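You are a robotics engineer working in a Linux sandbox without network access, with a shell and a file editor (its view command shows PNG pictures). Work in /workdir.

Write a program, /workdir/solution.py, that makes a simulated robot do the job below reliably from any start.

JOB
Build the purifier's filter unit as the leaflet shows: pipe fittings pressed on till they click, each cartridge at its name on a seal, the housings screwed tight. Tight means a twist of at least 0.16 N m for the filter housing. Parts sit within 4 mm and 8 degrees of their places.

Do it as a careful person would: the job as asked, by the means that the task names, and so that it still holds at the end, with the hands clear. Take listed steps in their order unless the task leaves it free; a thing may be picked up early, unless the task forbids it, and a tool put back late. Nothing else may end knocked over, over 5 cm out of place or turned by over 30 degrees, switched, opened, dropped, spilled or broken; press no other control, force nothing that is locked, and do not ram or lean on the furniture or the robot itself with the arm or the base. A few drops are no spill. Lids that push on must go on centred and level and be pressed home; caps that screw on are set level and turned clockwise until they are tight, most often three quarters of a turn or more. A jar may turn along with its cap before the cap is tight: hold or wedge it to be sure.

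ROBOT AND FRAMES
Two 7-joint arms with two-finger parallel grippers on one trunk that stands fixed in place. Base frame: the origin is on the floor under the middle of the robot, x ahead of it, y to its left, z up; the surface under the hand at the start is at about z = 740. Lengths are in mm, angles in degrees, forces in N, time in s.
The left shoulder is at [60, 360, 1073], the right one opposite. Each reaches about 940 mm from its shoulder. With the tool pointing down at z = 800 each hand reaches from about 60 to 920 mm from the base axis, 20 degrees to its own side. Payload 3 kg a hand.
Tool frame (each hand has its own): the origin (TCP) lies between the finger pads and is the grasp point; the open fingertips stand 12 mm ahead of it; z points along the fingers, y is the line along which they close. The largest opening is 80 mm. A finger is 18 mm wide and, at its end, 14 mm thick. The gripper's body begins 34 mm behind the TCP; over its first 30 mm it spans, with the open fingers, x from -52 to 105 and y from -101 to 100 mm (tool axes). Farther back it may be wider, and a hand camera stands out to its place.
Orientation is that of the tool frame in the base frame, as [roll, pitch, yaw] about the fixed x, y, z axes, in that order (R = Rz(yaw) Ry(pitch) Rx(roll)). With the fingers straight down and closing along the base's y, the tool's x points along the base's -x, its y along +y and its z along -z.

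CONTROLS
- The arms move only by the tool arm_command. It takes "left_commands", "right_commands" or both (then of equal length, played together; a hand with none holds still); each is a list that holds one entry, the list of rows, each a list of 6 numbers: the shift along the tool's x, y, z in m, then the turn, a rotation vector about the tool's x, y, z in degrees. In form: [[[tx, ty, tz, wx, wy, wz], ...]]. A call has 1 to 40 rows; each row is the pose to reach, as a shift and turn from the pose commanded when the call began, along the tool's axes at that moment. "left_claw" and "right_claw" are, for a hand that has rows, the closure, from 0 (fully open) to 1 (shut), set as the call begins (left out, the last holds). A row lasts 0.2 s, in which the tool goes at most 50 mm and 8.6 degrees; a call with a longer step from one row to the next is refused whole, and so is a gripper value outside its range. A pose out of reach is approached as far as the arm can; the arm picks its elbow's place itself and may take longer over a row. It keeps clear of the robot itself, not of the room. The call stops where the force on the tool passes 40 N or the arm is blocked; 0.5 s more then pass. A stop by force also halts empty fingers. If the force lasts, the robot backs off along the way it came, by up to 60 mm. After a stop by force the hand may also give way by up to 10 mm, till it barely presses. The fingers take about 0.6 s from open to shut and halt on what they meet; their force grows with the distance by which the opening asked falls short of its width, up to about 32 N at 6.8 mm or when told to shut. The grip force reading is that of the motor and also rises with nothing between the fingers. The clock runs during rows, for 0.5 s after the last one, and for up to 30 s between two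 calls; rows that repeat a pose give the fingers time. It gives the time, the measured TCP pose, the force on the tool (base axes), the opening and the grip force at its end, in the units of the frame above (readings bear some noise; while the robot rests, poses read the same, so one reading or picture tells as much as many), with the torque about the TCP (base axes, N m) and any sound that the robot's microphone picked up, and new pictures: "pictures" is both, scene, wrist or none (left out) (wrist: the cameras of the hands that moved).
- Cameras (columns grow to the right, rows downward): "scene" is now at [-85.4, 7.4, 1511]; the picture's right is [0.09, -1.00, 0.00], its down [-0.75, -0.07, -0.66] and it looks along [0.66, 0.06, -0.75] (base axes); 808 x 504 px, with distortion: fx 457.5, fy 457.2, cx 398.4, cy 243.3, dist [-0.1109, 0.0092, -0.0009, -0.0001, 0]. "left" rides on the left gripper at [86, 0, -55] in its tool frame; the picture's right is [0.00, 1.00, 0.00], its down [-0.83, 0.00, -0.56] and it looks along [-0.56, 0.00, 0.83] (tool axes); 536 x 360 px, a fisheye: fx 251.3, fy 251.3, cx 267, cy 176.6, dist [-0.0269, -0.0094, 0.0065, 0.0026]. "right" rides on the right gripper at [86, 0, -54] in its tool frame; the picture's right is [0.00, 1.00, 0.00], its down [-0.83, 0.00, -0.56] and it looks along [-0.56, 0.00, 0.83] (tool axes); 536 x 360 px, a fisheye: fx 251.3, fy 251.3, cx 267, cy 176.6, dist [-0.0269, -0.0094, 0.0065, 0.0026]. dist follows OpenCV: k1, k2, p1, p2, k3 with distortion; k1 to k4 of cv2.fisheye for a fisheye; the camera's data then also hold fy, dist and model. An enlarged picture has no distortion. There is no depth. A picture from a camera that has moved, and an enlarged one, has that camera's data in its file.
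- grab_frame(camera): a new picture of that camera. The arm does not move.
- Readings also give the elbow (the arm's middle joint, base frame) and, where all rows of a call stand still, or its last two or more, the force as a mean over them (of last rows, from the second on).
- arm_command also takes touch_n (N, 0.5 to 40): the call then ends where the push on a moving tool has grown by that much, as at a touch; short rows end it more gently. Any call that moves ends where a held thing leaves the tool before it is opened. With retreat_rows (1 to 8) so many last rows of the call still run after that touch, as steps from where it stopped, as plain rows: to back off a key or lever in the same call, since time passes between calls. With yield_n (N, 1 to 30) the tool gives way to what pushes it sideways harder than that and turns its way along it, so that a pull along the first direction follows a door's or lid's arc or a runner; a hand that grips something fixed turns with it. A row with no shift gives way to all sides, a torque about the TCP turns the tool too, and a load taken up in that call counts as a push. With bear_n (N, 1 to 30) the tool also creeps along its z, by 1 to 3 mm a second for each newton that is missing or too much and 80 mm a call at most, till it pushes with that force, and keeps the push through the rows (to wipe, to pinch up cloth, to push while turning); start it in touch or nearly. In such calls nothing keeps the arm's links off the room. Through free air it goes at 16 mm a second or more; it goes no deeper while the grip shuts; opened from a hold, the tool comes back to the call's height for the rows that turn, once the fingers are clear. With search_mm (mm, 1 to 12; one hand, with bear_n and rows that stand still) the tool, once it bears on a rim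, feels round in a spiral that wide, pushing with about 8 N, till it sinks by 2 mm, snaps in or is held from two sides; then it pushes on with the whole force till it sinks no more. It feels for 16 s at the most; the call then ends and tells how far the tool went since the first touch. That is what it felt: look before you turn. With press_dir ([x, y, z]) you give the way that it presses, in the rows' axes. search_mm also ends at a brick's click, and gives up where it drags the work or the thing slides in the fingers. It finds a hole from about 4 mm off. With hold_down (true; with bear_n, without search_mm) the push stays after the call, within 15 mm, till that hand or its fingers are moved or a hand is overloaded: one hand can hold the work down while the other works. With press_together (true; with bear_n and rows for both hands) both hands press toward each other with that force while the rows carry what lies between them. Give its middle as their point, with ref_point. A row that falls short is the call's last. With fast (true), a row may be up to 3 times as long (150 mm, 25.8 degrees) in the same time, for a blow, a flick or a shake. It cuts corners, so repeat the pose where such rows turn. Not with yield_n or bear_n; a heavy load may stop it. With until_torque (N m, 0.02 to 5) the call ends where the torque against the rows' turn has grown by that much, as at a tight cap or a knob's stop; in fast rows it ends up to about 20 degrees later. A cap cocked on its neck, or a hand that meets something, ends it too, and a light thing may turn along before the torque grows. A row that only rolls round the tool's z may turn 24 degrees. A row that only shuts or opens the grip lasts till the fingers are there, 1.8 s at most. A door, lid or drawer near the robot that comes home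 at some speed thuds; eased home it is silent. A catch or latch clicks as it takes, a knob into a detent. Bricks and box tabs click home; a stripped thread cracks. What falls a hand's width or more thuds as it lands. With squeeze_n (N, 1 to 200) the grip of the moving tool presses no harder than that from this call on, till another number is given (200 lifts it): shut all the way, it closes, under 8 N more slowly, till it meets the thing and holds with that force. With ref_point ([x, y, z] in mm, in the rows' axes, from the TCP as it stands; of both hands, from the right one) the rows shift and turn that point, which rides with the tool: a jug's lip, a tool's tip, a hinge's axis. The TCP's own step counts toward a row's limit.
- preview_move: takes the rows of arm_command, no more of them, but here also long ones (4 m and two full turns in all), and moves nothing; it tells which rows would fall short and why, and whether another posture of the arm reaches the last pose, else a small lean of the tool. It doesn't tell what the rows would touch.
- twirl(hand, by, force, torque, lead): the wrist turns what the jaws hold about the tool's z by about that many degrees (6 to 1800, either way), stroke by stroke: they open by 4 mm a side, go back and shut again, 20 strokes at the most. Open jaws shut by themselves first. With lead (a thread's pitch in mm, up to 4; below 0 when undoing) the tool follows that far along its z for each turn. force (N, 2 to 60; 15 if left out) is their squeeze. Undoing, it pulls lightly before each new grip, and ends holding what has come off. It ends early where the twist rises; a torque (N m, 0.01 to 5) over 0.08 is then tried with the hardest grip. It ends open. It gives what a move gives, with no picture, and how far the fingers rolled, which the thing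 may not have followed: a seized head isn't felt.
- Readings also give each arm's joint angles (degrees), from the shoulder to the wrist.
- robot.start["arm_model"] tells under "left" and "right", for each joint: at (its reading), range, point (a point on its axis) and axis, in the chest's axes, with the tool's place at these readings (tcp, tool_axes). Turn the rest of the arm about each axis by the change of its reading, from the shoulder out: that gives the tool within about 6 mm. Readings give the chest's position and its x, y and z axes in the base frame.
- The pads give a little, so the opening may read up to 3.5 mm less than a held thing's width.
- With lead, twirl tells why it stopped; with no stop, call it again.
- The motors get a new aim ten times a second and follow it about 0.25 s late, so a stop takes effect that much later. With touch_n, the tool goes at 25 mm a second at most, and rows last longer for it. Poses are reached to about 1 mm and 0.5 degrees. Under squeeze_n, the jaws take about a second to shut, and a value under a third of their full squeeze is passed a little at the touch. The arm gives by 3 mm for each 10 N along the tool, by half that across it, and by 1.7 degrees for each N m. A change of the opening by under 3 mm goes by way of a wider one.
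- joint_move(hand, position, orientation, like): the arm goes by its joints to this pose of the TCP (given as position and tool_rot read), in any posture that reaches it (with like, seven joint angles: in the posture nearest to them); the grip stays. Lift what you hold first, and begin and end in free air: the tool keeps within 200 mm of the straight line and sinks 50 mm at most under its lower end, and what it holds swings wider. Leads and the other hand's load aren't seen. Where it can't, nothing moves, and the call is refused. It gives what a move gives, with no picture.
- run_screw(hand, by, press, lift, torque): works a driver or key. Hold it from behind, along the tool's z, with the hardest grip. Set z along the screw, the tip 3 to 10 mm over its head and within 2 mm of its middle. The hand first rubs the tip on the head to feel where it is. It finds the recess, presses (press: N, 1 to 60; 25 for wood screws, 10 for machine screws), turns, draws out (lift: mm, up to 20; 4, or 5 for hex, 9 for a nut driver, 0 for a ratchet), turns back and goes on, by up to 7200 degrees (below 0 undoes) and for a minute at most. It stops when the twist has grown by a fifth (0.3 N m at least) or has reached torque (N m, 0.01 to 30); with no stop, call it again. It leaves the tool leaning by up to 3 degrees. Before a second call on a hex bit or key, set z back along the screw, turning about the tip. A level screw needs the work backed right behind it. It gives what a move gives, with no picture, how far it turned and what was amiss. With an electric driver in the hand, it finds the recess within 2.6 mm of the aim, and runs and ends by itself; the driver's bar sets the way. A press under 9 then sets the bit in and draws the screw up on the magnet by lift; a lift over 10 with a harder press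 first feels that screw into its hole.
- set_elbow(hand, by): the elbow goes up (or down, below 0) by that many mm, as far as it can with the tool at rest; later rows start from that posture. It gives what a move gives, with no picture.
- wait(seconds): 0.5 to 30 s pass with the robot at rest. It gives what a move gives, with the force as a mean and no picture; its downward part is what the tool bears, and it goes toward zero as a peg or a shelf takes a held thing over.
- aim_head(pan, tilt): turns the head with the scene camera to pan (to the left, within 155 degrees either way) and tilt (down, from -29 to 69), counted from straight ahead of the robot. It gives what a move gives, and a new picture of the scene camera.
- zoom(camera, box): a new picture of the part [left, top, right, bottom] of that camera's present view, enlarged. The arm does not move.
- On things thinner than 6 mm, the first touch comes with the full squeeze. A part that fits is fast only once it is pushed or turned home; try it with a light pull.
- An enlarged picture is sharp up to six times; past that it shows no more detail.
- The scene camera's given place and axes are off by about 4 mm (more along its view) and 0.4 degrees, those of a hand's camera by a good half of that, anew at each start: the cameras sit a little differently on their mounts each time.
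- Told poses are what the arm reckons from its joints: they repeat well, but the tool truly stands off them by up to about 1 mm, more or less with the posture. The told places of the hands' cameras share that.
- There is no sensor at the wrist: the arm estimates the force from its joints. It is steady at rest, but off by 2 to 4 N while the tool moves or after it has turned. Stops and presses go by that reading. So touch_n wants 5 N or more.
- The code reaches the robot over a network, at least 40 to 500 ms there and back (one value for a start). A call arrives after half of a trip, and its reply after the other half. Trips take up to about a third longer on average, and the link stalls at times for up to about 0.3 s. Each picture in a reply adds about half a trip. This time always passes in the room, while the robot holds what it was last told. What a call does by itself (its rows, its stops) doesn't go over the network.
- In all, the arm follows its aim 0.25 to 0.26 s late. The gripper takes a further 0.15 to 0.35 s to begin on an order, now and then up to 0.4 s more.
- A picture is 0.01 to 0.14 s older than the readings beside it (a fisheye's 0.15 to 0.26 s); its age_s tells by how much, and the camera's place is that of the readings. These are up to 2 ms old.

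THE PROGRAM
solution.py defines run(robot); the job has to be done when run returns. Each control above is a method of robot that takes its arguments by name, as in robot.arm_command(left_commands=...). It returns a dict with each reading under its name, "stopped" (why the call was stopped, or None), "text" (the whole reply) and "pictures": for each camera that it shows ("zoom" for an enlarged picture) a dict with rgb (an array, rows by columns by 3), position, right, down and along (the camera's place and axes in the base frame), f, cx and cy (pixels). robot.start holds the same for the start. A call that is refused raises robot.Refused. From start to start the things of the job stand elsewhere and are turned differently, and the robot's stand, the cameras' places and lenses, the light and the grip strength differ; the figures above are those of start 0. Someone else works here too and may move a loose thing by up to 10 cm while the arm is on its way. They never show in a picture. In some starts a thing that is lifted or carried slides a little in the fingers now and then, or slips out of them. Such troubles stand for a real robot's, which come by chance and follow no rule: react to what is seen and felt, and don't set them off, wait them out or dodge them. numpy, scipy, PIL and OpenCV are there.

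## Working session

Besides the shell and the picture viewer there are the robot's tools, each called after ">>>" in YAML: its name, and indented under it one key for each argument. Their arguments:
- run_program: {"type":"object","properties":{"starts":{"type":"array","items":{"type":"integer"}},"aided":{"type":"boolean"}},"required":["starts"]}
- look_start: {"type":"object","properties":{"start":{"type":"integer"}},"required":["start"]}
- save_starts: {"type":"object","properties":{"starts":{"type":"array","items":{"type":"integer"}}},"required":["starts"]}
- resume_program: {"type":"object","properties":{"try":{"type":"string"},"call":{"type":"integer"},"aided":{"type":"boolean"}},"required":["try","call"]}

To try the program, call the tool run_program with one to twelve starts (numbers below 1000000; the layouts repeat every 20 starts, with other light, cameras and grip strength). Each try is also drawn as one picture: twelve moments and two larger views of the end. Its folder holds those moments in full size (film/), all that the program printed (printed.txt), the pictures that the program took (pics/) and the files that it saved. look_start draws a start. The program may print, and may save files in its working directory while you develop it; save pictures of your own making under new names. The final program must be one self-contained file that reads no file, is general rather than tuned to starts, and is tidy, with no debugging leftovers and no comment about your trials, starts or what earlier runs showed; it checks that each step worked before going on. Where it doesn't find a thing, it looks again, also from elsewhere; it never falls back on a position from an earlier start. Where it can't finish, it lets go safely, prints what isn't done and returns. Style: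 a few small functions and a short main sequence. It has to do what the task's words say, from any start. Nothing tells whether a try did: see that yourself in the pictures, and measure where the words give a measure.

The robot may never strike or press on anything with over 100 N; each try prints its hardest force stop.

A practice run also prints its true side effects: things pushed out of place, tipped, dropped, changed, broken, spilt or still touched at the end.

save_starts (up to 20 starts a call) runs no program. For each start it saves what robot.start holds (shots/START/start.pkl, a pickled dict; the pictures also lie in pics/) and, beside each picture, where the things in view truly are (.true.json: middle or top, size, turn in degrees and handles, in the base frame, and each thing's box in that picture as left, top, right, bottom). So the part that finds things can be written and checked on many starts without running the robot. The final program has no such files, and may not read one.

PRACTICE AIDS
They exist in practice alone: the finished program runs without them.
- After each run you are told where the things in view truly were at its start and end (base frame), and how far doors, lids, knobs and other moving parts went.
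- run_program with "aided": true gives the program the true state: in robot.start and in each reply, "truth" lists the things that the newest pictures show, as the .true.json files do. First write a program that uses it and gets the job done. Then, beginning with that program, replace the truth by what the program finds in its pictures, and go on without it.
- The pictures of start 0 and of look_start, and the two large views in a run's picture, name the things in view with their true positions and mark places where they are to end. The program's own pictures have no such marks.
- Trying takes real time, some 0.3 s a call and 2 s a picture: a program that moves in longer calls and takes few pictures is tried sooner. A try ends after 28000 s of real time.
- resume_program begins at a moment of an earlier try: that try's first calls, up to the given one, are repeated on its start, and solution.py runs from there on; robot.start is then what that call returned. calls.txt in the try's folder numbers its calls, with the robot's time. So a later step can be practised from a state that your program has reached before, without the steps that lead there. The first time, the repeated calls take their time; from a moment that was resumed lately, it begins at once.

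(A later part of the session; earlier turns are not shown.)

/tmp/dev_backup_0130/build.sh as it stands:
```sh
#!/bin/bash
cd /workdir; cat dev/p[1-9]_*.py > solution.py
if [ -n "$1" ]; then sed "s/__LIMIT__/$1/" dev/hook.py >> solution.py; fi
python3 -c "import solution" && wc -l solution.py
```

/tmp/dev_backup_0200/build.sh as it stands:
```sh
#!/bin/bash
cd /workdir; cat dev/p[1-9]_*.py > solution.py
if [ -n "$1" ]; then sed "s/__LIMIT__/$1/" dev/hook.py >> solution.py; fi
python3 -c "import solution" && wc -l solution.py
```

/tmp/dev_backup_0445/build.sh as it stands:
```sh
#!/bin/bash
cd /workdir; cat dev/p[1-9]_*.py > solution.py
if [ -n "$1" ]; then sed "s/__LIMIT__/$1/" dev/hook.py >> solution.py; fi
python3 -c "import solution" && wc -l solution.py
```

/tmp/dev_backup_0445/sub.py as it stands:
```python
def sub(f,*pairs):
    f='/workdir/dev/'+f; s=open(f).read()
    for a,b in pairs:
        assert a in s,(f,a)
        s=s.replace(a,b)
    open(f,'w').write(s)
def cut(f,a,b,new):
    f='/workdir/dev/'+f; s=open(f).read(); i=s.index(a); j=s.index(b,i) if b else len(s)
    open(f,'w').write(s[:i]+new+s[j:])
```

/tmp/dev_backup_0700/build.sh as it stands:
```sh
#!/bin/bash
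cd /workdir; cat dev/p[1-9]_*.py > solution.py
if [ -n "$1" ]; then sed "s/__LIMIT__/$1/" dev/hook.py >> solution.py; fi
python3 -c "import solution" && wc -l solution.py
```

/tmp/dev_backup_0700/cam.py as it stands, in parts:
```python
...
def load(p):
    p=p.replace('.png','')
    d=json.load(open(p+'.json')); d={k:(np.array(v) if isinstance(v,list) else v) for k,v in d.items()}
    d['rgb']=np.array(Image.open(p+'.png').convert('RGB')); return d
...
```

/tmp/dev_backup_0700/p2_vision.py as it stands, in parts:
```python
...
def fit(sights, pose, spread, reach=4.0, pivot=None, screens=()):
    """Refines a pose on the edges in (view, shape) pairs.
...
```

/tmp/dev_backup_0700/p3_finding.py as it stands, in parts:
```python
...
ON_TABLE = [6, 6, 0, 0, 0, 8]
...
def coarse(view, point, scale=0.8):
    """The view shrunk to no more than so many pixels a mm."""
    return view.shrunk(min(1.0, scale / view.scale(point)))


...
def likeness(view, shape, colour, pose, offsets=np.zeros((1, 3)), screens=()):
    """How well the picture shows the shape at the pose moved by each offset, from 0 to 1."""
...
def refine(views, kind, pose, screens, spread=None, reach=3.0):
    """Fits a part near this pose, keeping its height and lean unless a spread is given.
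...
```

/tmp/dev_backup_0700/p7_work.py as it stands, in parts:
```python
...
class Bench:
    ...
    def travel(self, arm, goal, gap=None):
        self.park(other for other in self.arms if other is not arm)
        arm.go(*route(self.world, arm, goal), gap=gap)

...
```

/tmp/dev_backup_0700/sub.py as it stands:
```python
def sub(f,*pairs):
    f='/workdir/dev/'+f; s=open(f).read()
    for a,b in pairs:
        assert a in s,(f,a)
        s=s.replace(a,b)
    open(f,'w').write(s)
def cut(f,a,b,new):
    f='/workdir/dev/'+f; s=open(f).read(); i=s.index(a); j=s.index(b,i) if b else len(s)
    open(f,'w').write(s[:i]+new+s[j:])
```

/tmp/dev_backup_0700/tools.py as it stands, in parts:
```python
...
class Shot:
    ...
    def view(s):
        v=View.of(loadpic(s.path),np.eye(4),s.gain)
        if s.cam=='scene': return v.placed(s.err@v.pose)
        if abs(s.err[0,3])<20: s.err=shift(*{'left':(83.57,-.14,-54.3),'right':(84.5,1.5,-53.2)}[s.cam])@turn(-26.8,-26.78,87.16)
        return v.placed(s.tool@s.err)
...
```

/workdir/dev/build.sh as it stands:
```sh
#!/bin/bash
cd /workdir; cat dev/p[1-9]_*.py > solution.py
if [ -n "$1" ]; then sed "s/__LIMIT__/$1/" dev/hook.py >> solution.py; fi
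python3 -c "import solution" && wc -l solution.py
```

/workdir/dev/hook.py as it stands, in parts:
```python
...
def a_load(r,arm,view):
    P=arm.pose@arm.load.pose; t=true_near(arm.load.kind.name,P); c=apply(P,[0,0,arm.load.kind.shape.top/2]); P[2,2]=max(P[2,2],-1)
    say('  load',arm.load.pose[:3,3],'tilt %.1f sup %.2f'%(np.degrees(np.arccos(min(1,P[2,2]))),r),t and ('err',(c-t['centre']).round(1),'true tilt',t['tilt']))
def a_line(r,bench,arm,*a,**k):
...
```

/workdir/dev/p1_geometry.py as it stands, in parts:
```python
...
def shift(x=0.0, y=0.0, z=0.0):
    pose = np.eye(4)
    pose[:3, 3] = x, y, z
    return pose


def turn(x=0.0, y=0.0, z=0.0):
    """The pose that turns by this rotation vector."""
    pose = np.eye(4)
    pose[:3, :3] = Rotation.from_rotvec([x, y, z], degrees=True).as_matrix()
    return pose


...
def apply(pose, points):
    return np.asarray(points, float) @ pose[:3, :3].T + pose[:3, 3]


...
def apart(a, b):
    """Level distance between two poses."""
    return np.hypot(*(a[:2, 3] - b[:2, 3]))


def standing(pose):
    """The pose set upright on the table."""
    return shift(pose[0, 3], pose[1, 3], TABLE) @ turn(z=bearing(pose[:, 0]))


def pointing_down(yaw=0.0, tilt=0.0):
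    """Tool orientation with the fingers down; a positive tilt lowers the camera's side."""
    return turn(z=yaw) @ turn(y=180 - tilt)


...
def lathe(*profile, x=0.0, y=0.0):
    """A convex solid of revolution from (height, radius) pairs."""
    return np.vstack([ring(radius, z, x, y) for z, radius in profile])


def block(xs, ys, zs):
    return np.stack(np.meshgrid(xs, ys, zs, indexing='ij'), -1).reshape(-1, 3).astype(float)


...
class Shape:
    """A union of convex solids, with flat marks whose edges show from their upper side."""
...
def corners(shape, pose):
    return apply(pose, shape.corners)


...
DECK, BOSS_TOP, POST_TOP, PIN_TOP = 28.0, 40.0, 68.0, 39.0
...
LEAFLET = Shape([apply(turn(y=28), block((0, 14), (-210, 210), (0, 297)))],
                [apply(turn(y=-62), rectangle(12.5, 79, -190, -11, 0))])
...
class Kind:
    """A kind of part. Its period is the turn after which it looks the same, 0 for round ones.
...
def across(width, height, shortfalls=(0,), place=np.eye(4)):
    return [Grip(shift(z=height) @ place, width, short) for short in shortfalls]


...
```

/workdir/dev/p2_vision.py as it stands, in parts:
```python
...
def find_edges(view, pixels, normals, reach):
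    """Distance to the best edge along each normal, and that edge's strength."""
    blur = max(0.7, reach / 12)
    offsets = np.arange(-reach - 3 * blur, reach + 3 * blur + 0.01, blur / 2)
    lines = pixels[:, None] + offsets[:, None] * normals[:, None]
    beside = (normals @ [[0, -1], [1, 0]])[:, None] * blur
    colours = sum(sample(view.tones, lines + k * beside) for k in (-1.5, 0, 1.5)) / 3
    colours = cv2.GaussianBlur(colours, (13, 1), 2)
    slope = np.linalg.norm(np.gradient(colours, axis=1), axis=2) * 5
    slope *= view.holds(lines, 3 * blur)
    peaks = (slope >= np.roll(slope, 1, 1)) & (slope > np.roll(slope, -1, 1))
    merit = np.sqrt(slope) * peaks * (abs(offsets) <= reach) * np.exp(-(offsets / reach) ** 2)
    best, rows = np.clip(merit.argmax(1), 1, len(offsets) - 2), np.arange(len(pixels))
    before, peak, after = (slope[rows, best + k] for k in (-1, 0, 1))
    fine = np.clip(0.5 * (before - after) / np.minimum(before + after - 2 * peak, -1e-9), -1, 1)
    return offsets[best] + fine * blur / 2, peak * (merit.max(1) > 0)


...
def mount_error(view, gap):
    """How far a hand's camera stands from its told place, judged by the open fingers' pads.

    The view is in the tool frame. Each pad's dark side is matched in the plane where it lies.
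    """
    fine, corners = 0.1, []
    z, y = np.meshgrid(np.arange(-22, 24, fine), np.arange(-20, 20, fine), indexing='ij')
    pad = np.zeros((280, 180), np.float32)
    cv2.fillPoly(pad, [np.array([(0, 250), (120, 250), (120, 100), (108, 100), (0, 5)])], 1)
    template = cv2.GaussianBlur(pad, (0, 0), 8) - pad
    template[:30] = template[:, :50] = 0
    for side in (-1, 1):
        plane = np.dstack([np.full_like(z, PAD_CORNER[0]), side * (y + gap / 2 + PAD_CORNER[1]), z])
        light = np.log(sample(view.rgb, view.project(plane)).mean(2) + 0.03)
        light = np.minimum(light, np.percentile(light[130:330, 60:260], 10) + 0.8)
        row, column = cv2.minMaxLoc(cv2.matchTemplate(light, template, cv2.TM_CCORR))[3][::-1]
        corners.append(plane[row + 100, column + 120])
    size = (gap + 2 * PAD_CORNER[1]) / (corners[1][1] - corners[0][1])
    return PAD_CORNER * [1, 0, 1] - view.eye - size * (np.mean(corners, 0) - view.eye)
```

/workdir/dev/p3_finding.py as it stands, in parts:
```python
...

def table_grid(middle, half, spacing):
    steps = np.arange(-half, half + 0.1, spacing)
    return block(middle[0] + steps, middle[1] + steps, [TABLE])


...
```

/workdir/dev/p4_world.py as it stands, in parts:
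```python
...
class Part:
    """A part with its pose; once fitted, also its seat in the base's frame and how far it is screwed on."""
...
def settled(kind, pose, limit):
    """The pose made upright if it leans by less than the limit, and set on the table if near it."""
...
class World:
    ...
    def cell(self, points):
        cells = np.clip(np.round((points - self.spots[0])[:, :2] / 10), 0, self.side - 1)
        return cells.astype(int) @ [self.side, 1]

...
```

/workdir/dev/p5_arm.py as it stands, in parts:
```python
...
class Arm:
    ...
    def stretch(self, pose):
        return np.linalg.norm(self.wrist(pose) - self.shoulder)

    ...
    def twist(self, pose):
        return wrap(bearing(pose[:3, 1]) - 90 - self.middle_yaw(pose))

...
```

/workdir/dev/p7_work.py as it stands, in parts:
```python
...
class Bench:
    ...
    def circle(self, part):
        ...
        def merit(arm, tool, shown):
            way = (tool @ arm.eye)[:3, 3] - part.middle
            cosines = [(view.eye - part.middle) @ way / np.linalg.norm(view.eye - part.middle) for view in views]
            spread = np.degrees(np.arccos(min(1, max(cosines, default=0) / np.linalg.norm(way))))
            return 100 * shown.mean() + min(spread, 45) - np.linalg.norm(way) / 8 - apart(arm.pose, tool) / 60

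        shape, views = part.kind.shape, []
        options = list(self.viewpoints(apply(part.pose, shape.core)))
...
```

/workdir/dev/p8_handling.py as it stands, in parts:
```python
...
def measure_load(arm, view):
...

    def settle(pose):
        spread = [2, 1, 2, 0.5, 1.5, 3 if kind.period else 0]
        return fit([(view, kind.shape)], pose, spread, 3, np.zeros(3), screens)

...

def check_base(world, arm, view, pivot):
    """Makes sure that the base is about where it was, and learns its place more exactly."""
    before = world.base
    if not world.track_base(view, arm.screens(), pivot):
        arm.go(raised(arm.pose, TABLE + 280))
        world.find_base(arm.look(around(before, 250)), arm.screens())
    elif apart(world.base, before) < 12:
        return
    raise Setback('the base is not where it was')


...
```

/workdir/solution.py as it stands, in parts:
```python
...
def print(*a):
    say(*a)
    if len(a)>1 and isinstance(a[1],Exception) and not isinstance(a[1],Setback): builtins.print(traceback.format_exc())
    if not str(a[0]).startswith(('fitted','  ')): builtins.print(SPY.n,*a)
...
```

```bash
cd /workdir/dev; ./build.sh; python3 -m pyflakes ../solution.py 2>&1 | head; awk 'length>108 {print FILENAME":"FNR": "length": "$0}' p*.py; python3 - <<'EOF'
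import re,ast
s=open('/workdir/solution.py').read(); t=ast.parse(s)
names=[n.name for n in ast.walk(t) if isinstance(n,(ast.FunctionDef,ast.ClassDef))]+[x.id for n in t.body if isinstance(n,ast.Assign) for x in ast.walk(n.targets[0]) if isinstance(x,ast.Name)]
print([n for n in names if len(re.findall(r'\b'+n+r'\b',s))<2])
attrs=set(re.findall(r'self\.(\w+)',s)); print([a for a in attrs if len(re.findall(r'\.'+a+r'\b',s))<2])
EOF
sed -n 168,186p ../runs/018_start218/dev.txt | cut -c1-200
```

```text
1845 solution.py
python3.13: No module named pyflakes
p1_geometry.py:186: 110: PALM = Shape([np.vstack([block((-23, 23), (-100, 100), (-35,)), block((-30, 30), (-104, 104), (-50, -150))])])
p1_geometry.py:270: 109: BOSS = Kind('base', Shape([lathe((DECK, 22), (BOSS_TOP, 22))]), 'white', 360, across(44, 41.5), [], [], DECK)
p3_finding.py:107: 109:     pose = fit([(view, shape) for view in views], pose, spread, reach, apply(pose, shape.centre), screens)[0]
p4_world.py:180: 109:         score, pose = max((refine([view], kind, seed, others) for seed in seeds), key=lambda entry: entry[0])
p6_planning.py:146: 109:             + 4 * (arm.twist(tool) / 100) ** 2 + np.interp(arm.stretch(tool), [660, 705, 725], [0, 10, 110]))
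p7_work.py:51: 110:             self.travel(arm, shift(-150, 60 * arm.outward, 250) @ shift(*world.base[:3, 3]) @ pointing_down())
p7_work.py:66: 110:         for place, yaw, arm in product(places[world.clear[world.cell(places)]], range(0, 360, 90), self.arms):
p7_work.py:98: 113:             cosines = [(view.eye - part.middle) @ way / np.linalg.norm(view.eye - part.middle) for view in views]
p7_work.py:100: 110:             return 100 * shown.mean() + min(spread, 45) - np.linalg.norm(way) / 8 - apart(arm.pose, tool) / 60
p8_handling.py:56: 109:             score = likeness(coarse(view, np.zeros(3), 1.2), kind.shape, kind.colour, pose, offsets, screens)
p8_handling.py:104: 111:     part = Part(kind, settled(kind, arm.pose @ arm.load.pose, 25) if seat is None else world.base @ seat, seat)
['run']
['sweep', 'circle', 'colours']
[582 1064s] fitted: housing
[583 1064s] PICK housing left [799. 380.] -> [713. 132. 768.] grip 118/33 cost 10 tilt 0 yaw -45->-59
[591 1079s]   gripped gap 32.8 ('err', array([0.4, 0.7]))
[594 1084s]   load [ -1.53  -0.21 119.91] tilt 0.9 sup 0.77 ('err', array([ 0.7, -0.4, -0.3]), 'true tilt', 0)
[597 1090s]   load [ -1.65  -0.03 120.17] tilt 0.5 sup 0.74 ('err', array([ 0.9, -0.9, -0.9]), 'true tilt', 1)
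[598 1092s]   lined up [713.26 132.59 887.84] ('base err', array([ 1.4, -0.9, -0.3]), np.float64(-0.1))
[599 1094s]   call {'touch_n': 6} [713.0, 133.0, 895.1] [-0.5, -0.8, -0.3] 32.8 stopped in row 4 (left hand): the force on the tool changed by as much as w []
[600 1095s]   pushed [-0.16  0.41  7.26] 
[611 1113s]   call {'bear_n': 6, 'until_torque': 0.3} [712.6, 133.5, 893.0] [-1.8, -0.6, 0.6] 32.8 stopped in row 10 (left hand): the torque grew by the amount asked; the com []
[615 1119s]   call {'bear_n': 6, 'until_torque': 0.3} [713.0, 131.5, 893.1] [-0.4, 1.1, -1.8] 32.8 stopped in row 3 (left hand): the torque grew by the amount asked; the comm []
[618 1122s]    seat housing [-0.2 -0.1  5.5] 0.79
[618 1122s] setback: the housing is not all the way down
[631 1150s]   call {'bear_n': 6, 'until_torque': 0.3} [713.1, 132.9, 892.6] [1.2, 0.4, 1.2] 33.0 stopped in row 10 (left hand): the torque grew by the amount asked; the com []
[635 1158s]   call {'bear_n': 6, 'until_torque': 0.3} [712.0, 132.4, 892.1] [-0.5, 1.3, -0.1] 33.0 stopped in row 9 (left hand): the torque grew by the amount asked; the comm []
[640 1170s]   call {'bear_n': 6, 'until_torque': 0.3} [713.6, 131.2, 891.4] [-3.9, 0.9, 0.9] 33.0 stopped in row 11 (left hand): the torque grew by the amount asked; the com []
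[644 1179s]   call {'bear_n': 6, 'until_torque': 0.3} [713.0, 132.5, 889.8] [-1.7, -0.9, 0.4] 33.0 stopped in row 9 (left hand): the torque grew by the amount asked; the comm []
[649 1190s]   call {'bear_n': 6, 'until_torque': 0.3} [713.1, 131.6, 889.0] [3.7, 1.3, 0.6] 32.9 stopped in row 12 (left hand): the torque grew by the amount asked; the com []
[653 1196s]   call {'bear_n': 6, 'until_torque': 0.3} [715.1, 134.0, 888.2] [7.6, -0.6, -0.7] 32.9 stopped in row 6 (left hand): the torque grew by the amount asked; the comm []
[658 1206s]   call {'bear_n': 6, 'until_torque': 0.3} [713.3, 132.7, 887.8] [0.1, 2.5, 3.2] 32.9 stopped in row 4 (left hand): the torque grew by the amount asked; the comm []
```

```bash
cd /workdir/dev; cat > /tmp/e2.py <<'EOF'
exec(open('/workdir/dev/sub.py').read())
sub('p1_geometry.py',
("PALM = Shape([np.vstack([block((-23, 23), (-100, 100), (-35,)), block((-30, 30), (-104, 104), (-50, -150))])])",
"PALM = Shape([np.vstack([block((-23, 23), (-100, 100), (-35,)),\n                         block((-30, 30), (-104, 104), (-50, -150))])])"),
("BOSS = Kind('base', Shape([lathe((DECK, 22), (BOSS_TOP, 22))]), 'white', 360, across(44, 41.5), [], [], DECK)",
"BOSS = Kind('base', Shape([lathe((DECK, 22), (BOSS_TOP, 22))]), 'white', 360, across(44, 41.5),\n            [], [], DECK)"),
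("def standing(pose):",'''def best(scored):
    """The (score, thing) pair with the highest score."""
    return max(scored, key=lambda entry: entry[0])


def leading(scored, count):
    """The things of the (score, thing) pairs that have the highest scores."""
    return [thing for _, thing in sorted(scored, key=lambda entry: -entry[0])[:count]]


def standing(pose):'''))
EOF
grep -n "entry\|\bbest\b" p*.py
```

```text
p2_vision.py:154:    """Distance to the best edge along each normal, and that edge's strength."""
p2_vision.py:165:    best, rows = np.clip(merit.argmax(1), 1, len(offsets) - 2), np.arange(len(pixels))
p2_vision.py:166:    before, peak, after = (slope[rows, best + k] for k in (-1, 0, 1))
p2_vision.py:168:    return offsets[best] + fine * blur / 2, peak * (merit.max(1) > 0)
p3_finding.py:39:    """The poses at which the picture best shows the base's coloured labels and rings."""
p3_finding.py:52:    return [pose for _, pose in sorted(tries, key=lambda entry: -entry[0])[:6]]
p3_finding.py:56:    """The pose moved over the table by up to so far, to where the picture best shows the shape."""
p3_finding.py:70:    pose = max(tries, key=lambda entry: entry[0])[1]
p3_finding.py:75:    """For each spot, the likeness and the pose of the attitude that suits the pictures best."""
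p3_finding.py:93:    """The poses with the best scores, one for each neighbourhood."""
p3_finding.py:114:    """The best (likeness, pose) pairs for parts of a kind standing at any of the table's spots."""
p3_finding.py:144:    """The best (likeness, pose) pairs for a part that rests in any way on one of the spots."""
p3_finding.py:164:    best = (0.0, guess)
p3_finding.py:170:        best = max(best, (score, pose), key=lambda entry: entry[0])
p3_finding.py:171:    return best
p4_world.py:180:        score, pose = max((refine([view], kind, seed, others) for seed in seeds), key=lambda entry: entry[0])
p6_planning.py:74:    """The best two ways to leave a held part on the floor at the origin, with their costs.
p6_planning.py:156:    best = Stance()
p6_planning.py:158:        stance = rate(world, arm, part, pose, grip) if cost < best.cost else Stance()
p6_planning.py:159:        best = cheapest([best, replace(stance, cost=stance.cost + cost)], best)
p6_planning.py:160:    return best
p6_planning.py:171:        for pick, grip in sorted(picks, key=lambda entry: entry[0].cost)[:1 if len(group) > 4 else 2]:
p6_planning.py:191:        best = world.spots[merit.argmax()]
p6_planning.py:192:        poses.append(shift(*best))
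p6_planning.py:193:        merit[np.linalg.norm(world.spots - best, axis=1) < 90] = -np.inf
p8_handling.py:58:        found = [settle(pose) for _, pose in sorted(tries, key=lambda entry: -entry[0])[:3]]
p8_handling.py:60:    arm.load.pose, support = max(fits, key=lambda entry: entry[1])
p9_steps.py:47:    entry = (POST_TOP if kind is SEAL or kind in CARTRIDGES else BOSS_TOP) - seat[2, 3]
p9_steps.py:48:    tool = line_up(bench, arm, goal, entry + 7, on_base=True)
```

```bash
cd /workdir/dev; cat > /tmp/e2.py <<'EOF'
exec(open('/workdir/dev/sub.py').read())
sub('p1_geometry.py',
("PALM = Shape([np.vstack([block((-23, 23), (-100, 100), (-35,)), block((-30, 30), (-104, 104), (-50, -150))])])",
"PALM = Shape([np.vstack([block((-23, 23), (-100, 100), (-35,)),\n                         block((-30, 30), (-104, 104), (-50, -150))])])"),
("BOSS = Kind('base', Shape([lathe((DECK, 22), (BOSS_TOP, 22))]), 'white', 360, across(44, 41.5), [], [], DECK)",
"BOSS = Kind('base', Shape([lathe((DECK, 22), (BOSS_TOP, 22))]), 'white', 360, across(44, 41.5),\n            [], [], DECK)"))
sub('p2_vision.py',
("    peaks = (slope >= np.roll","    crests = (slope >= np.roll"),("np.sqrt(slope) * peaks *","np.sqrt(slope) * crests *"),
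("fine, corners = 0.1, []","fine, pads = 0.1, []"),("corners.append(plane","pads.append(plane"),
("(corners[1][1] - corners[0][1])","(pads[1][1] - pads[0][1])"),("np.mean(corners, 0)","np.mean(pads, 0)"))
sub('p3_finding.py',
("def table_grid(",'''def highest(scored):
    """The (score, pose) pair with the highest score."""
    return max(scored, key=lambda entry: entry[0])


def leading(scored, count):
    """The poses of the (score, pose) pairs with the highest scores."""
    return [pose for _, pose in sorted(scored, key=lambda entry: -entry[0])[:count]]


def table_grid('''),
("return [pose for _, pose in sorted(tries, key=lambda entry: -entry[0])[:6]]","return leading(tries, 6)"),
("    pose = max(tries, key=lambda entry: entry[0])[1]\n    return fit([(view, LEAFLET)], pose, ON_TABLE, 8)[0]","    return fit([(view, LEAFLET)], highest(tries)[1], ON_TABLE, 8)[0]"),
("best = max(best, (score, pose), key=lambda entry: entry[0])","best = highest([best, (score, pose)])"),
("    pose = fit([(view, shape) for view in views], pose, spread, reach, apply(pose, shape.centre), screens)[0]\n",
"    sights = [(view, shape) for view in views]\n    pose = fit(sights, pose, spread, reach, apply(pose, shape.centre), screens)[0]\n"))
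sub('p4_world.py',
("score, pose = max((refine([view], kind, seed, others) for seed in seeds), key=lambda entry: entry[0])","score, pose = highest(refine([view], kind, seed, others) for seed in seeds)"))
sub('p6_planning.py',
("            + 4 * (arm.twist(tool) / 100) ** 2 + np.interp(arm.stretch(tool), [660, 705, 725], [0, 10, 110]))",
"            + 4 * (arm.twist(tool) / 100) ** 2\n            + np.interp(arm.stretch(tool), [660, 705, 725], [0, 10, 110]))"))
sub('p7_work.py',
("            self.travel(arm, shift(-150, 60 * arm.outward, 250) @ shift(*world.base[:3, 3]) @ pointing_down())",
"            lookout = world.base[:3, 3] + [-150, 60 * arm.outward, 250]\n            self.travel(arm, shift(*lookout) @ pointing_down())"),
("        for place, yaw, arm in product(places[world.clear[world.cell(places)]], range(0, 360, 90), self.arms):",
"        places = places[world.clear[world.cell(places)]]\n        for place, yaw, arm in product(places, range(0, 360, 90), self.arms):"),
('''            way = (tool @ arm.eye)[:3, 3] - part.middle
            cosines = [(view.eye - part.middle) @ way / np.linalg.norm(view.eye - part.middle) for view in views]
            spread = np.degrees(np.arccos(min(1, max(cosines, default=0) / np.linalg.norm(way))))
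            return 100 * shown.mean() + min(spread, 45) - np.linalg.norm(way) / 8 - apart(arm.pose, tool) / 60
''','''            way = (tool @ arm.eye)[:3, 3] - part.middle
            distance, rays = np.linalg.norm(way), [view.eye - part.middle for view in views]
            cosine = max((ray @ way / np.linalg.norm(ray) / distance for ray in rays), default=0)
            spread = np.degrees(np.arccos(min(1, cosine)))
            return 100 * shown.mean() + min(spread, 45) - distance / 8 - apart(arm.pose, tool) / 60
'''))
cut('p8_handling.py','    def settle(pose):','def check_base','''    def settle(pose, handicap=0.0):
        spread = [2, 1, 2, 0.5, 1.5, 3 if kind.period else 0]
        pose, support = fit([(view, kind.shape)], pose, spread, 3, np.zeros(3), screens)
        return support - handicap, pose

    fits = [settle(arm.load.pose)]
    if fits[0][0] < 0.8:
        small, tries = coarse(view, np.zeros(3), 1.2), []
        offsets = block(np.arange(-12, 13, 1.5), [0], np.arange(-6, 19, 1.5))
        for swing in range(-24, 25, 4):
            pose = turn(y=swing) @ arm.load.pose
            score = likeness(small, kind.shape, kind.colour, pose, offsets, screens)
            tries.append((score.max(), shift(*offsets[score.argmax()]) @ pose))
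        fits += [settle(pose, 0.1) for pose in leading(tries, 3)]
    arm.load.pose = highest(fits)[1]


''')
sub('p8_handling.py',
("    part = Part(kind, settled(kind, arm.pose @ arm.load.pose, 25) if seat is None else world.base @ seat, seat)\n",
"    pose = settled(kind, arm.pose @ arm.load.pose, 25) if seat is None else world.base @ seat\n    part = Part(kind, pose, seat)\n"))
sub('hook.py',("'tilt %.1f sup %.2f'%(np.degrees(np.arccos(min(1,P[2,2]))),r)","'tilt %.1f'%(np.degrees(np.arccos(min(1,P[2,2]))))"))
EOF
python3 /tmp/e2.py && ./build.sh 99; awk 'length>108' p*.py; export OMP_NUM_THREADS=1 OPENBLAS_NUM_THREADS=1; cat simall.sh; head -40 sim.py; ls *.py | tr '\n' ' '
```

```text
1942 solution.py
cd /workdir; export OMP_NUM_THREADS=1 OPENBLAS_NUM_THREADS=1; (timeout 570 python3 dev/sim.py run $1 $2 0 1 2 3 4 5 6 7 8 9 > dev/o1.txt 2>&1 & timeout 570 python3 dev/sim.py run $1 $2 10 11 12 13 14 15 16 17 18 19 > dev/o2.txt 2>&1; wait); cat dev/o1.txt dev/o2.txt
exec(open('/workdir/dev/all.py').read())
W=pickle.load(open('/workdir/dev/worlds.pkl','rb'))
def world_of(st,noise=0,seed=0):
    b,l,parts,clear=W[st]; w=World(); w.base,w.leaflet,w.clear=b,l,clear; rng=np.random.default_rng(seed)
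    w.parts=[Part(KN[k],shift(*rng.normal(0,noise,2))@p) for k,p in parts]
    if st==6: w.parts.append(Part(KN['blue elbow'],shift(720,370,740)))
    return w
COL={'white':(255,255,255),'orange':(255,140,0),'blue':(40,90,255),'red':(230,0,0),'black':(0,0,0),'green':(0,190,0)}
def plot(w,extra=(),label=''):
    k=.55; im=np.full((int(800*k),int(960*k),3),90,np.uint8); y0=w.base[1,3]+480
    def px(p): return np.c_[(y0-p[:,1])*k,(1080-p[:,0])*k].astype(np.int32)
    for u,v in px(w.spots[w.clear]): cv2.circle(im,(u,v),4,(170,130,90),-1)
    for sh,P,c in [(BASE,w.base,(120,130,140)),(LEAFLET,w.leaflet,(220,220,200))]+[(p.kind.shape,p.pose,(170,220,230) if p.kind is HOUSING else COL[p.kind.colour]) for p in w.parts]:
        for s in sh.solids: cv2.fillConvexPoly(im,cv2.convexHull(px(apply(P,s))),c); sh is BASE and cv2.polylines(im,[cv2.convexHull(px(apply(P,s)))],True,(0,0,0))
    for sh,P in extra:
        for s in sh.solids: cv2.polylines(im,[cv2.convexHull(px(apply(P,s)))],True,(255,0,255))
    cv2.putText(im,label,(5,20),0,.6,(255,255,0),2); return im
if __name__=='__main__' and sys.argv[1]=='plot':
    save('a.png',[plot(world_of(int(s)),label=s) for s in sys.argv[2:]],3)
class FakeRobot:
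    class Refused(Exception): pass
    start=pickle.load(open('/workdir/shots/0/start.pkl','rb'))
def simulate(st,noise=0,seed=0,verbose=False,moved=0):
    G=globals(); log=[]; rng=np.random.default_rng(seed)
    b=Bench(FakeRobot()); b.world=w=world_of(st,noise,seed); b.park=lambda a:None; b.find_all=lambda:None
    for _ in range(moved):
        for t in range(100):
            p=w.parts[rng.integers(len(w.parts))]; P=shift(*rng.uniform(-70,70,2))@p.pose@turn(z=rng.uniform(-30,30))
            if room(w.things(p),p.kind.shape,P)>8 and w.clear[w.cell(around(P,30))].all(): p.pose=P; break
    for a in b.arms: a.can_follow=lambda x:True
    H=[]
    def carry(plan):
        a=plan.arm; keep=a.reply; P=shift(z=20)@plan.part.pose@plan.grip.pose
        a.reply={a.side+'_position':P[:3,3],a.side+'_tool_rot':Rotation.from_matrix(P[:3,:3]).as_euler('xyz',degrees=True),a.side+'_finger_gap':plan.grip.width}
        R=route(w,a,shift(z=28)@plan.goal@plan.grip.pose); a.reply=keep
        h=[lowest(a.load.kind.shape,p@a.load.pose)-TABLE for p in R]; H.append((np.mean(h),max(h),np.abs(np.diff(h)).sum(),max(a.stretch(p) for p in R)))
    def pick(bench,plan):
        t=np.degrees(np.arcsin(-plan.grip.pose[2,0])); g=plan.part.kind.grips[0]
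        log.append(plan.part.kind.name[:3]+('/%.0f'%t if abs(t)>1 else '')+('^' if np.linalg.norm(plan.grip.pose[:3,3]-g.pose[:3,3])>8 else '')+('x' if plan.grip.width!=g.width else '')+('(%.0f)'%plan.cost if plan.cost-abs(t)>80 else ''))
        w.parts.remove(plan.part); plan.arm.load=Part(plan.part.kind,inverse(plan.grip.pose)); carry(plan)
all.py cam.py e1.py e2.py e3.py e4.py e5.py e6.py hook.py hook_drop.py hook_resume.py lg.py lib0.py mont.py p1_geometry.py p2_vision.py p3_finding.py p4_world.py p5_arm.py p6_planning.py p7_work.py p8_handling.py p9_steps.py sim.py sim2.py sub.py t1.py t10.py t11.py t12.py t13.py t14.py t15.py t16.py t17.py t18.py t19.py t2.py t20.py t21.py t22.py t23.py t24.py t25.py t26.py t27.py t28.py t29.py t3.py t30.py t31.py t32.py t33.py t34.py t35.py t36.py t37.py t4.py t5.py t6.py t7.py t8.py t9.py tools.py v.py worlds.py 
```

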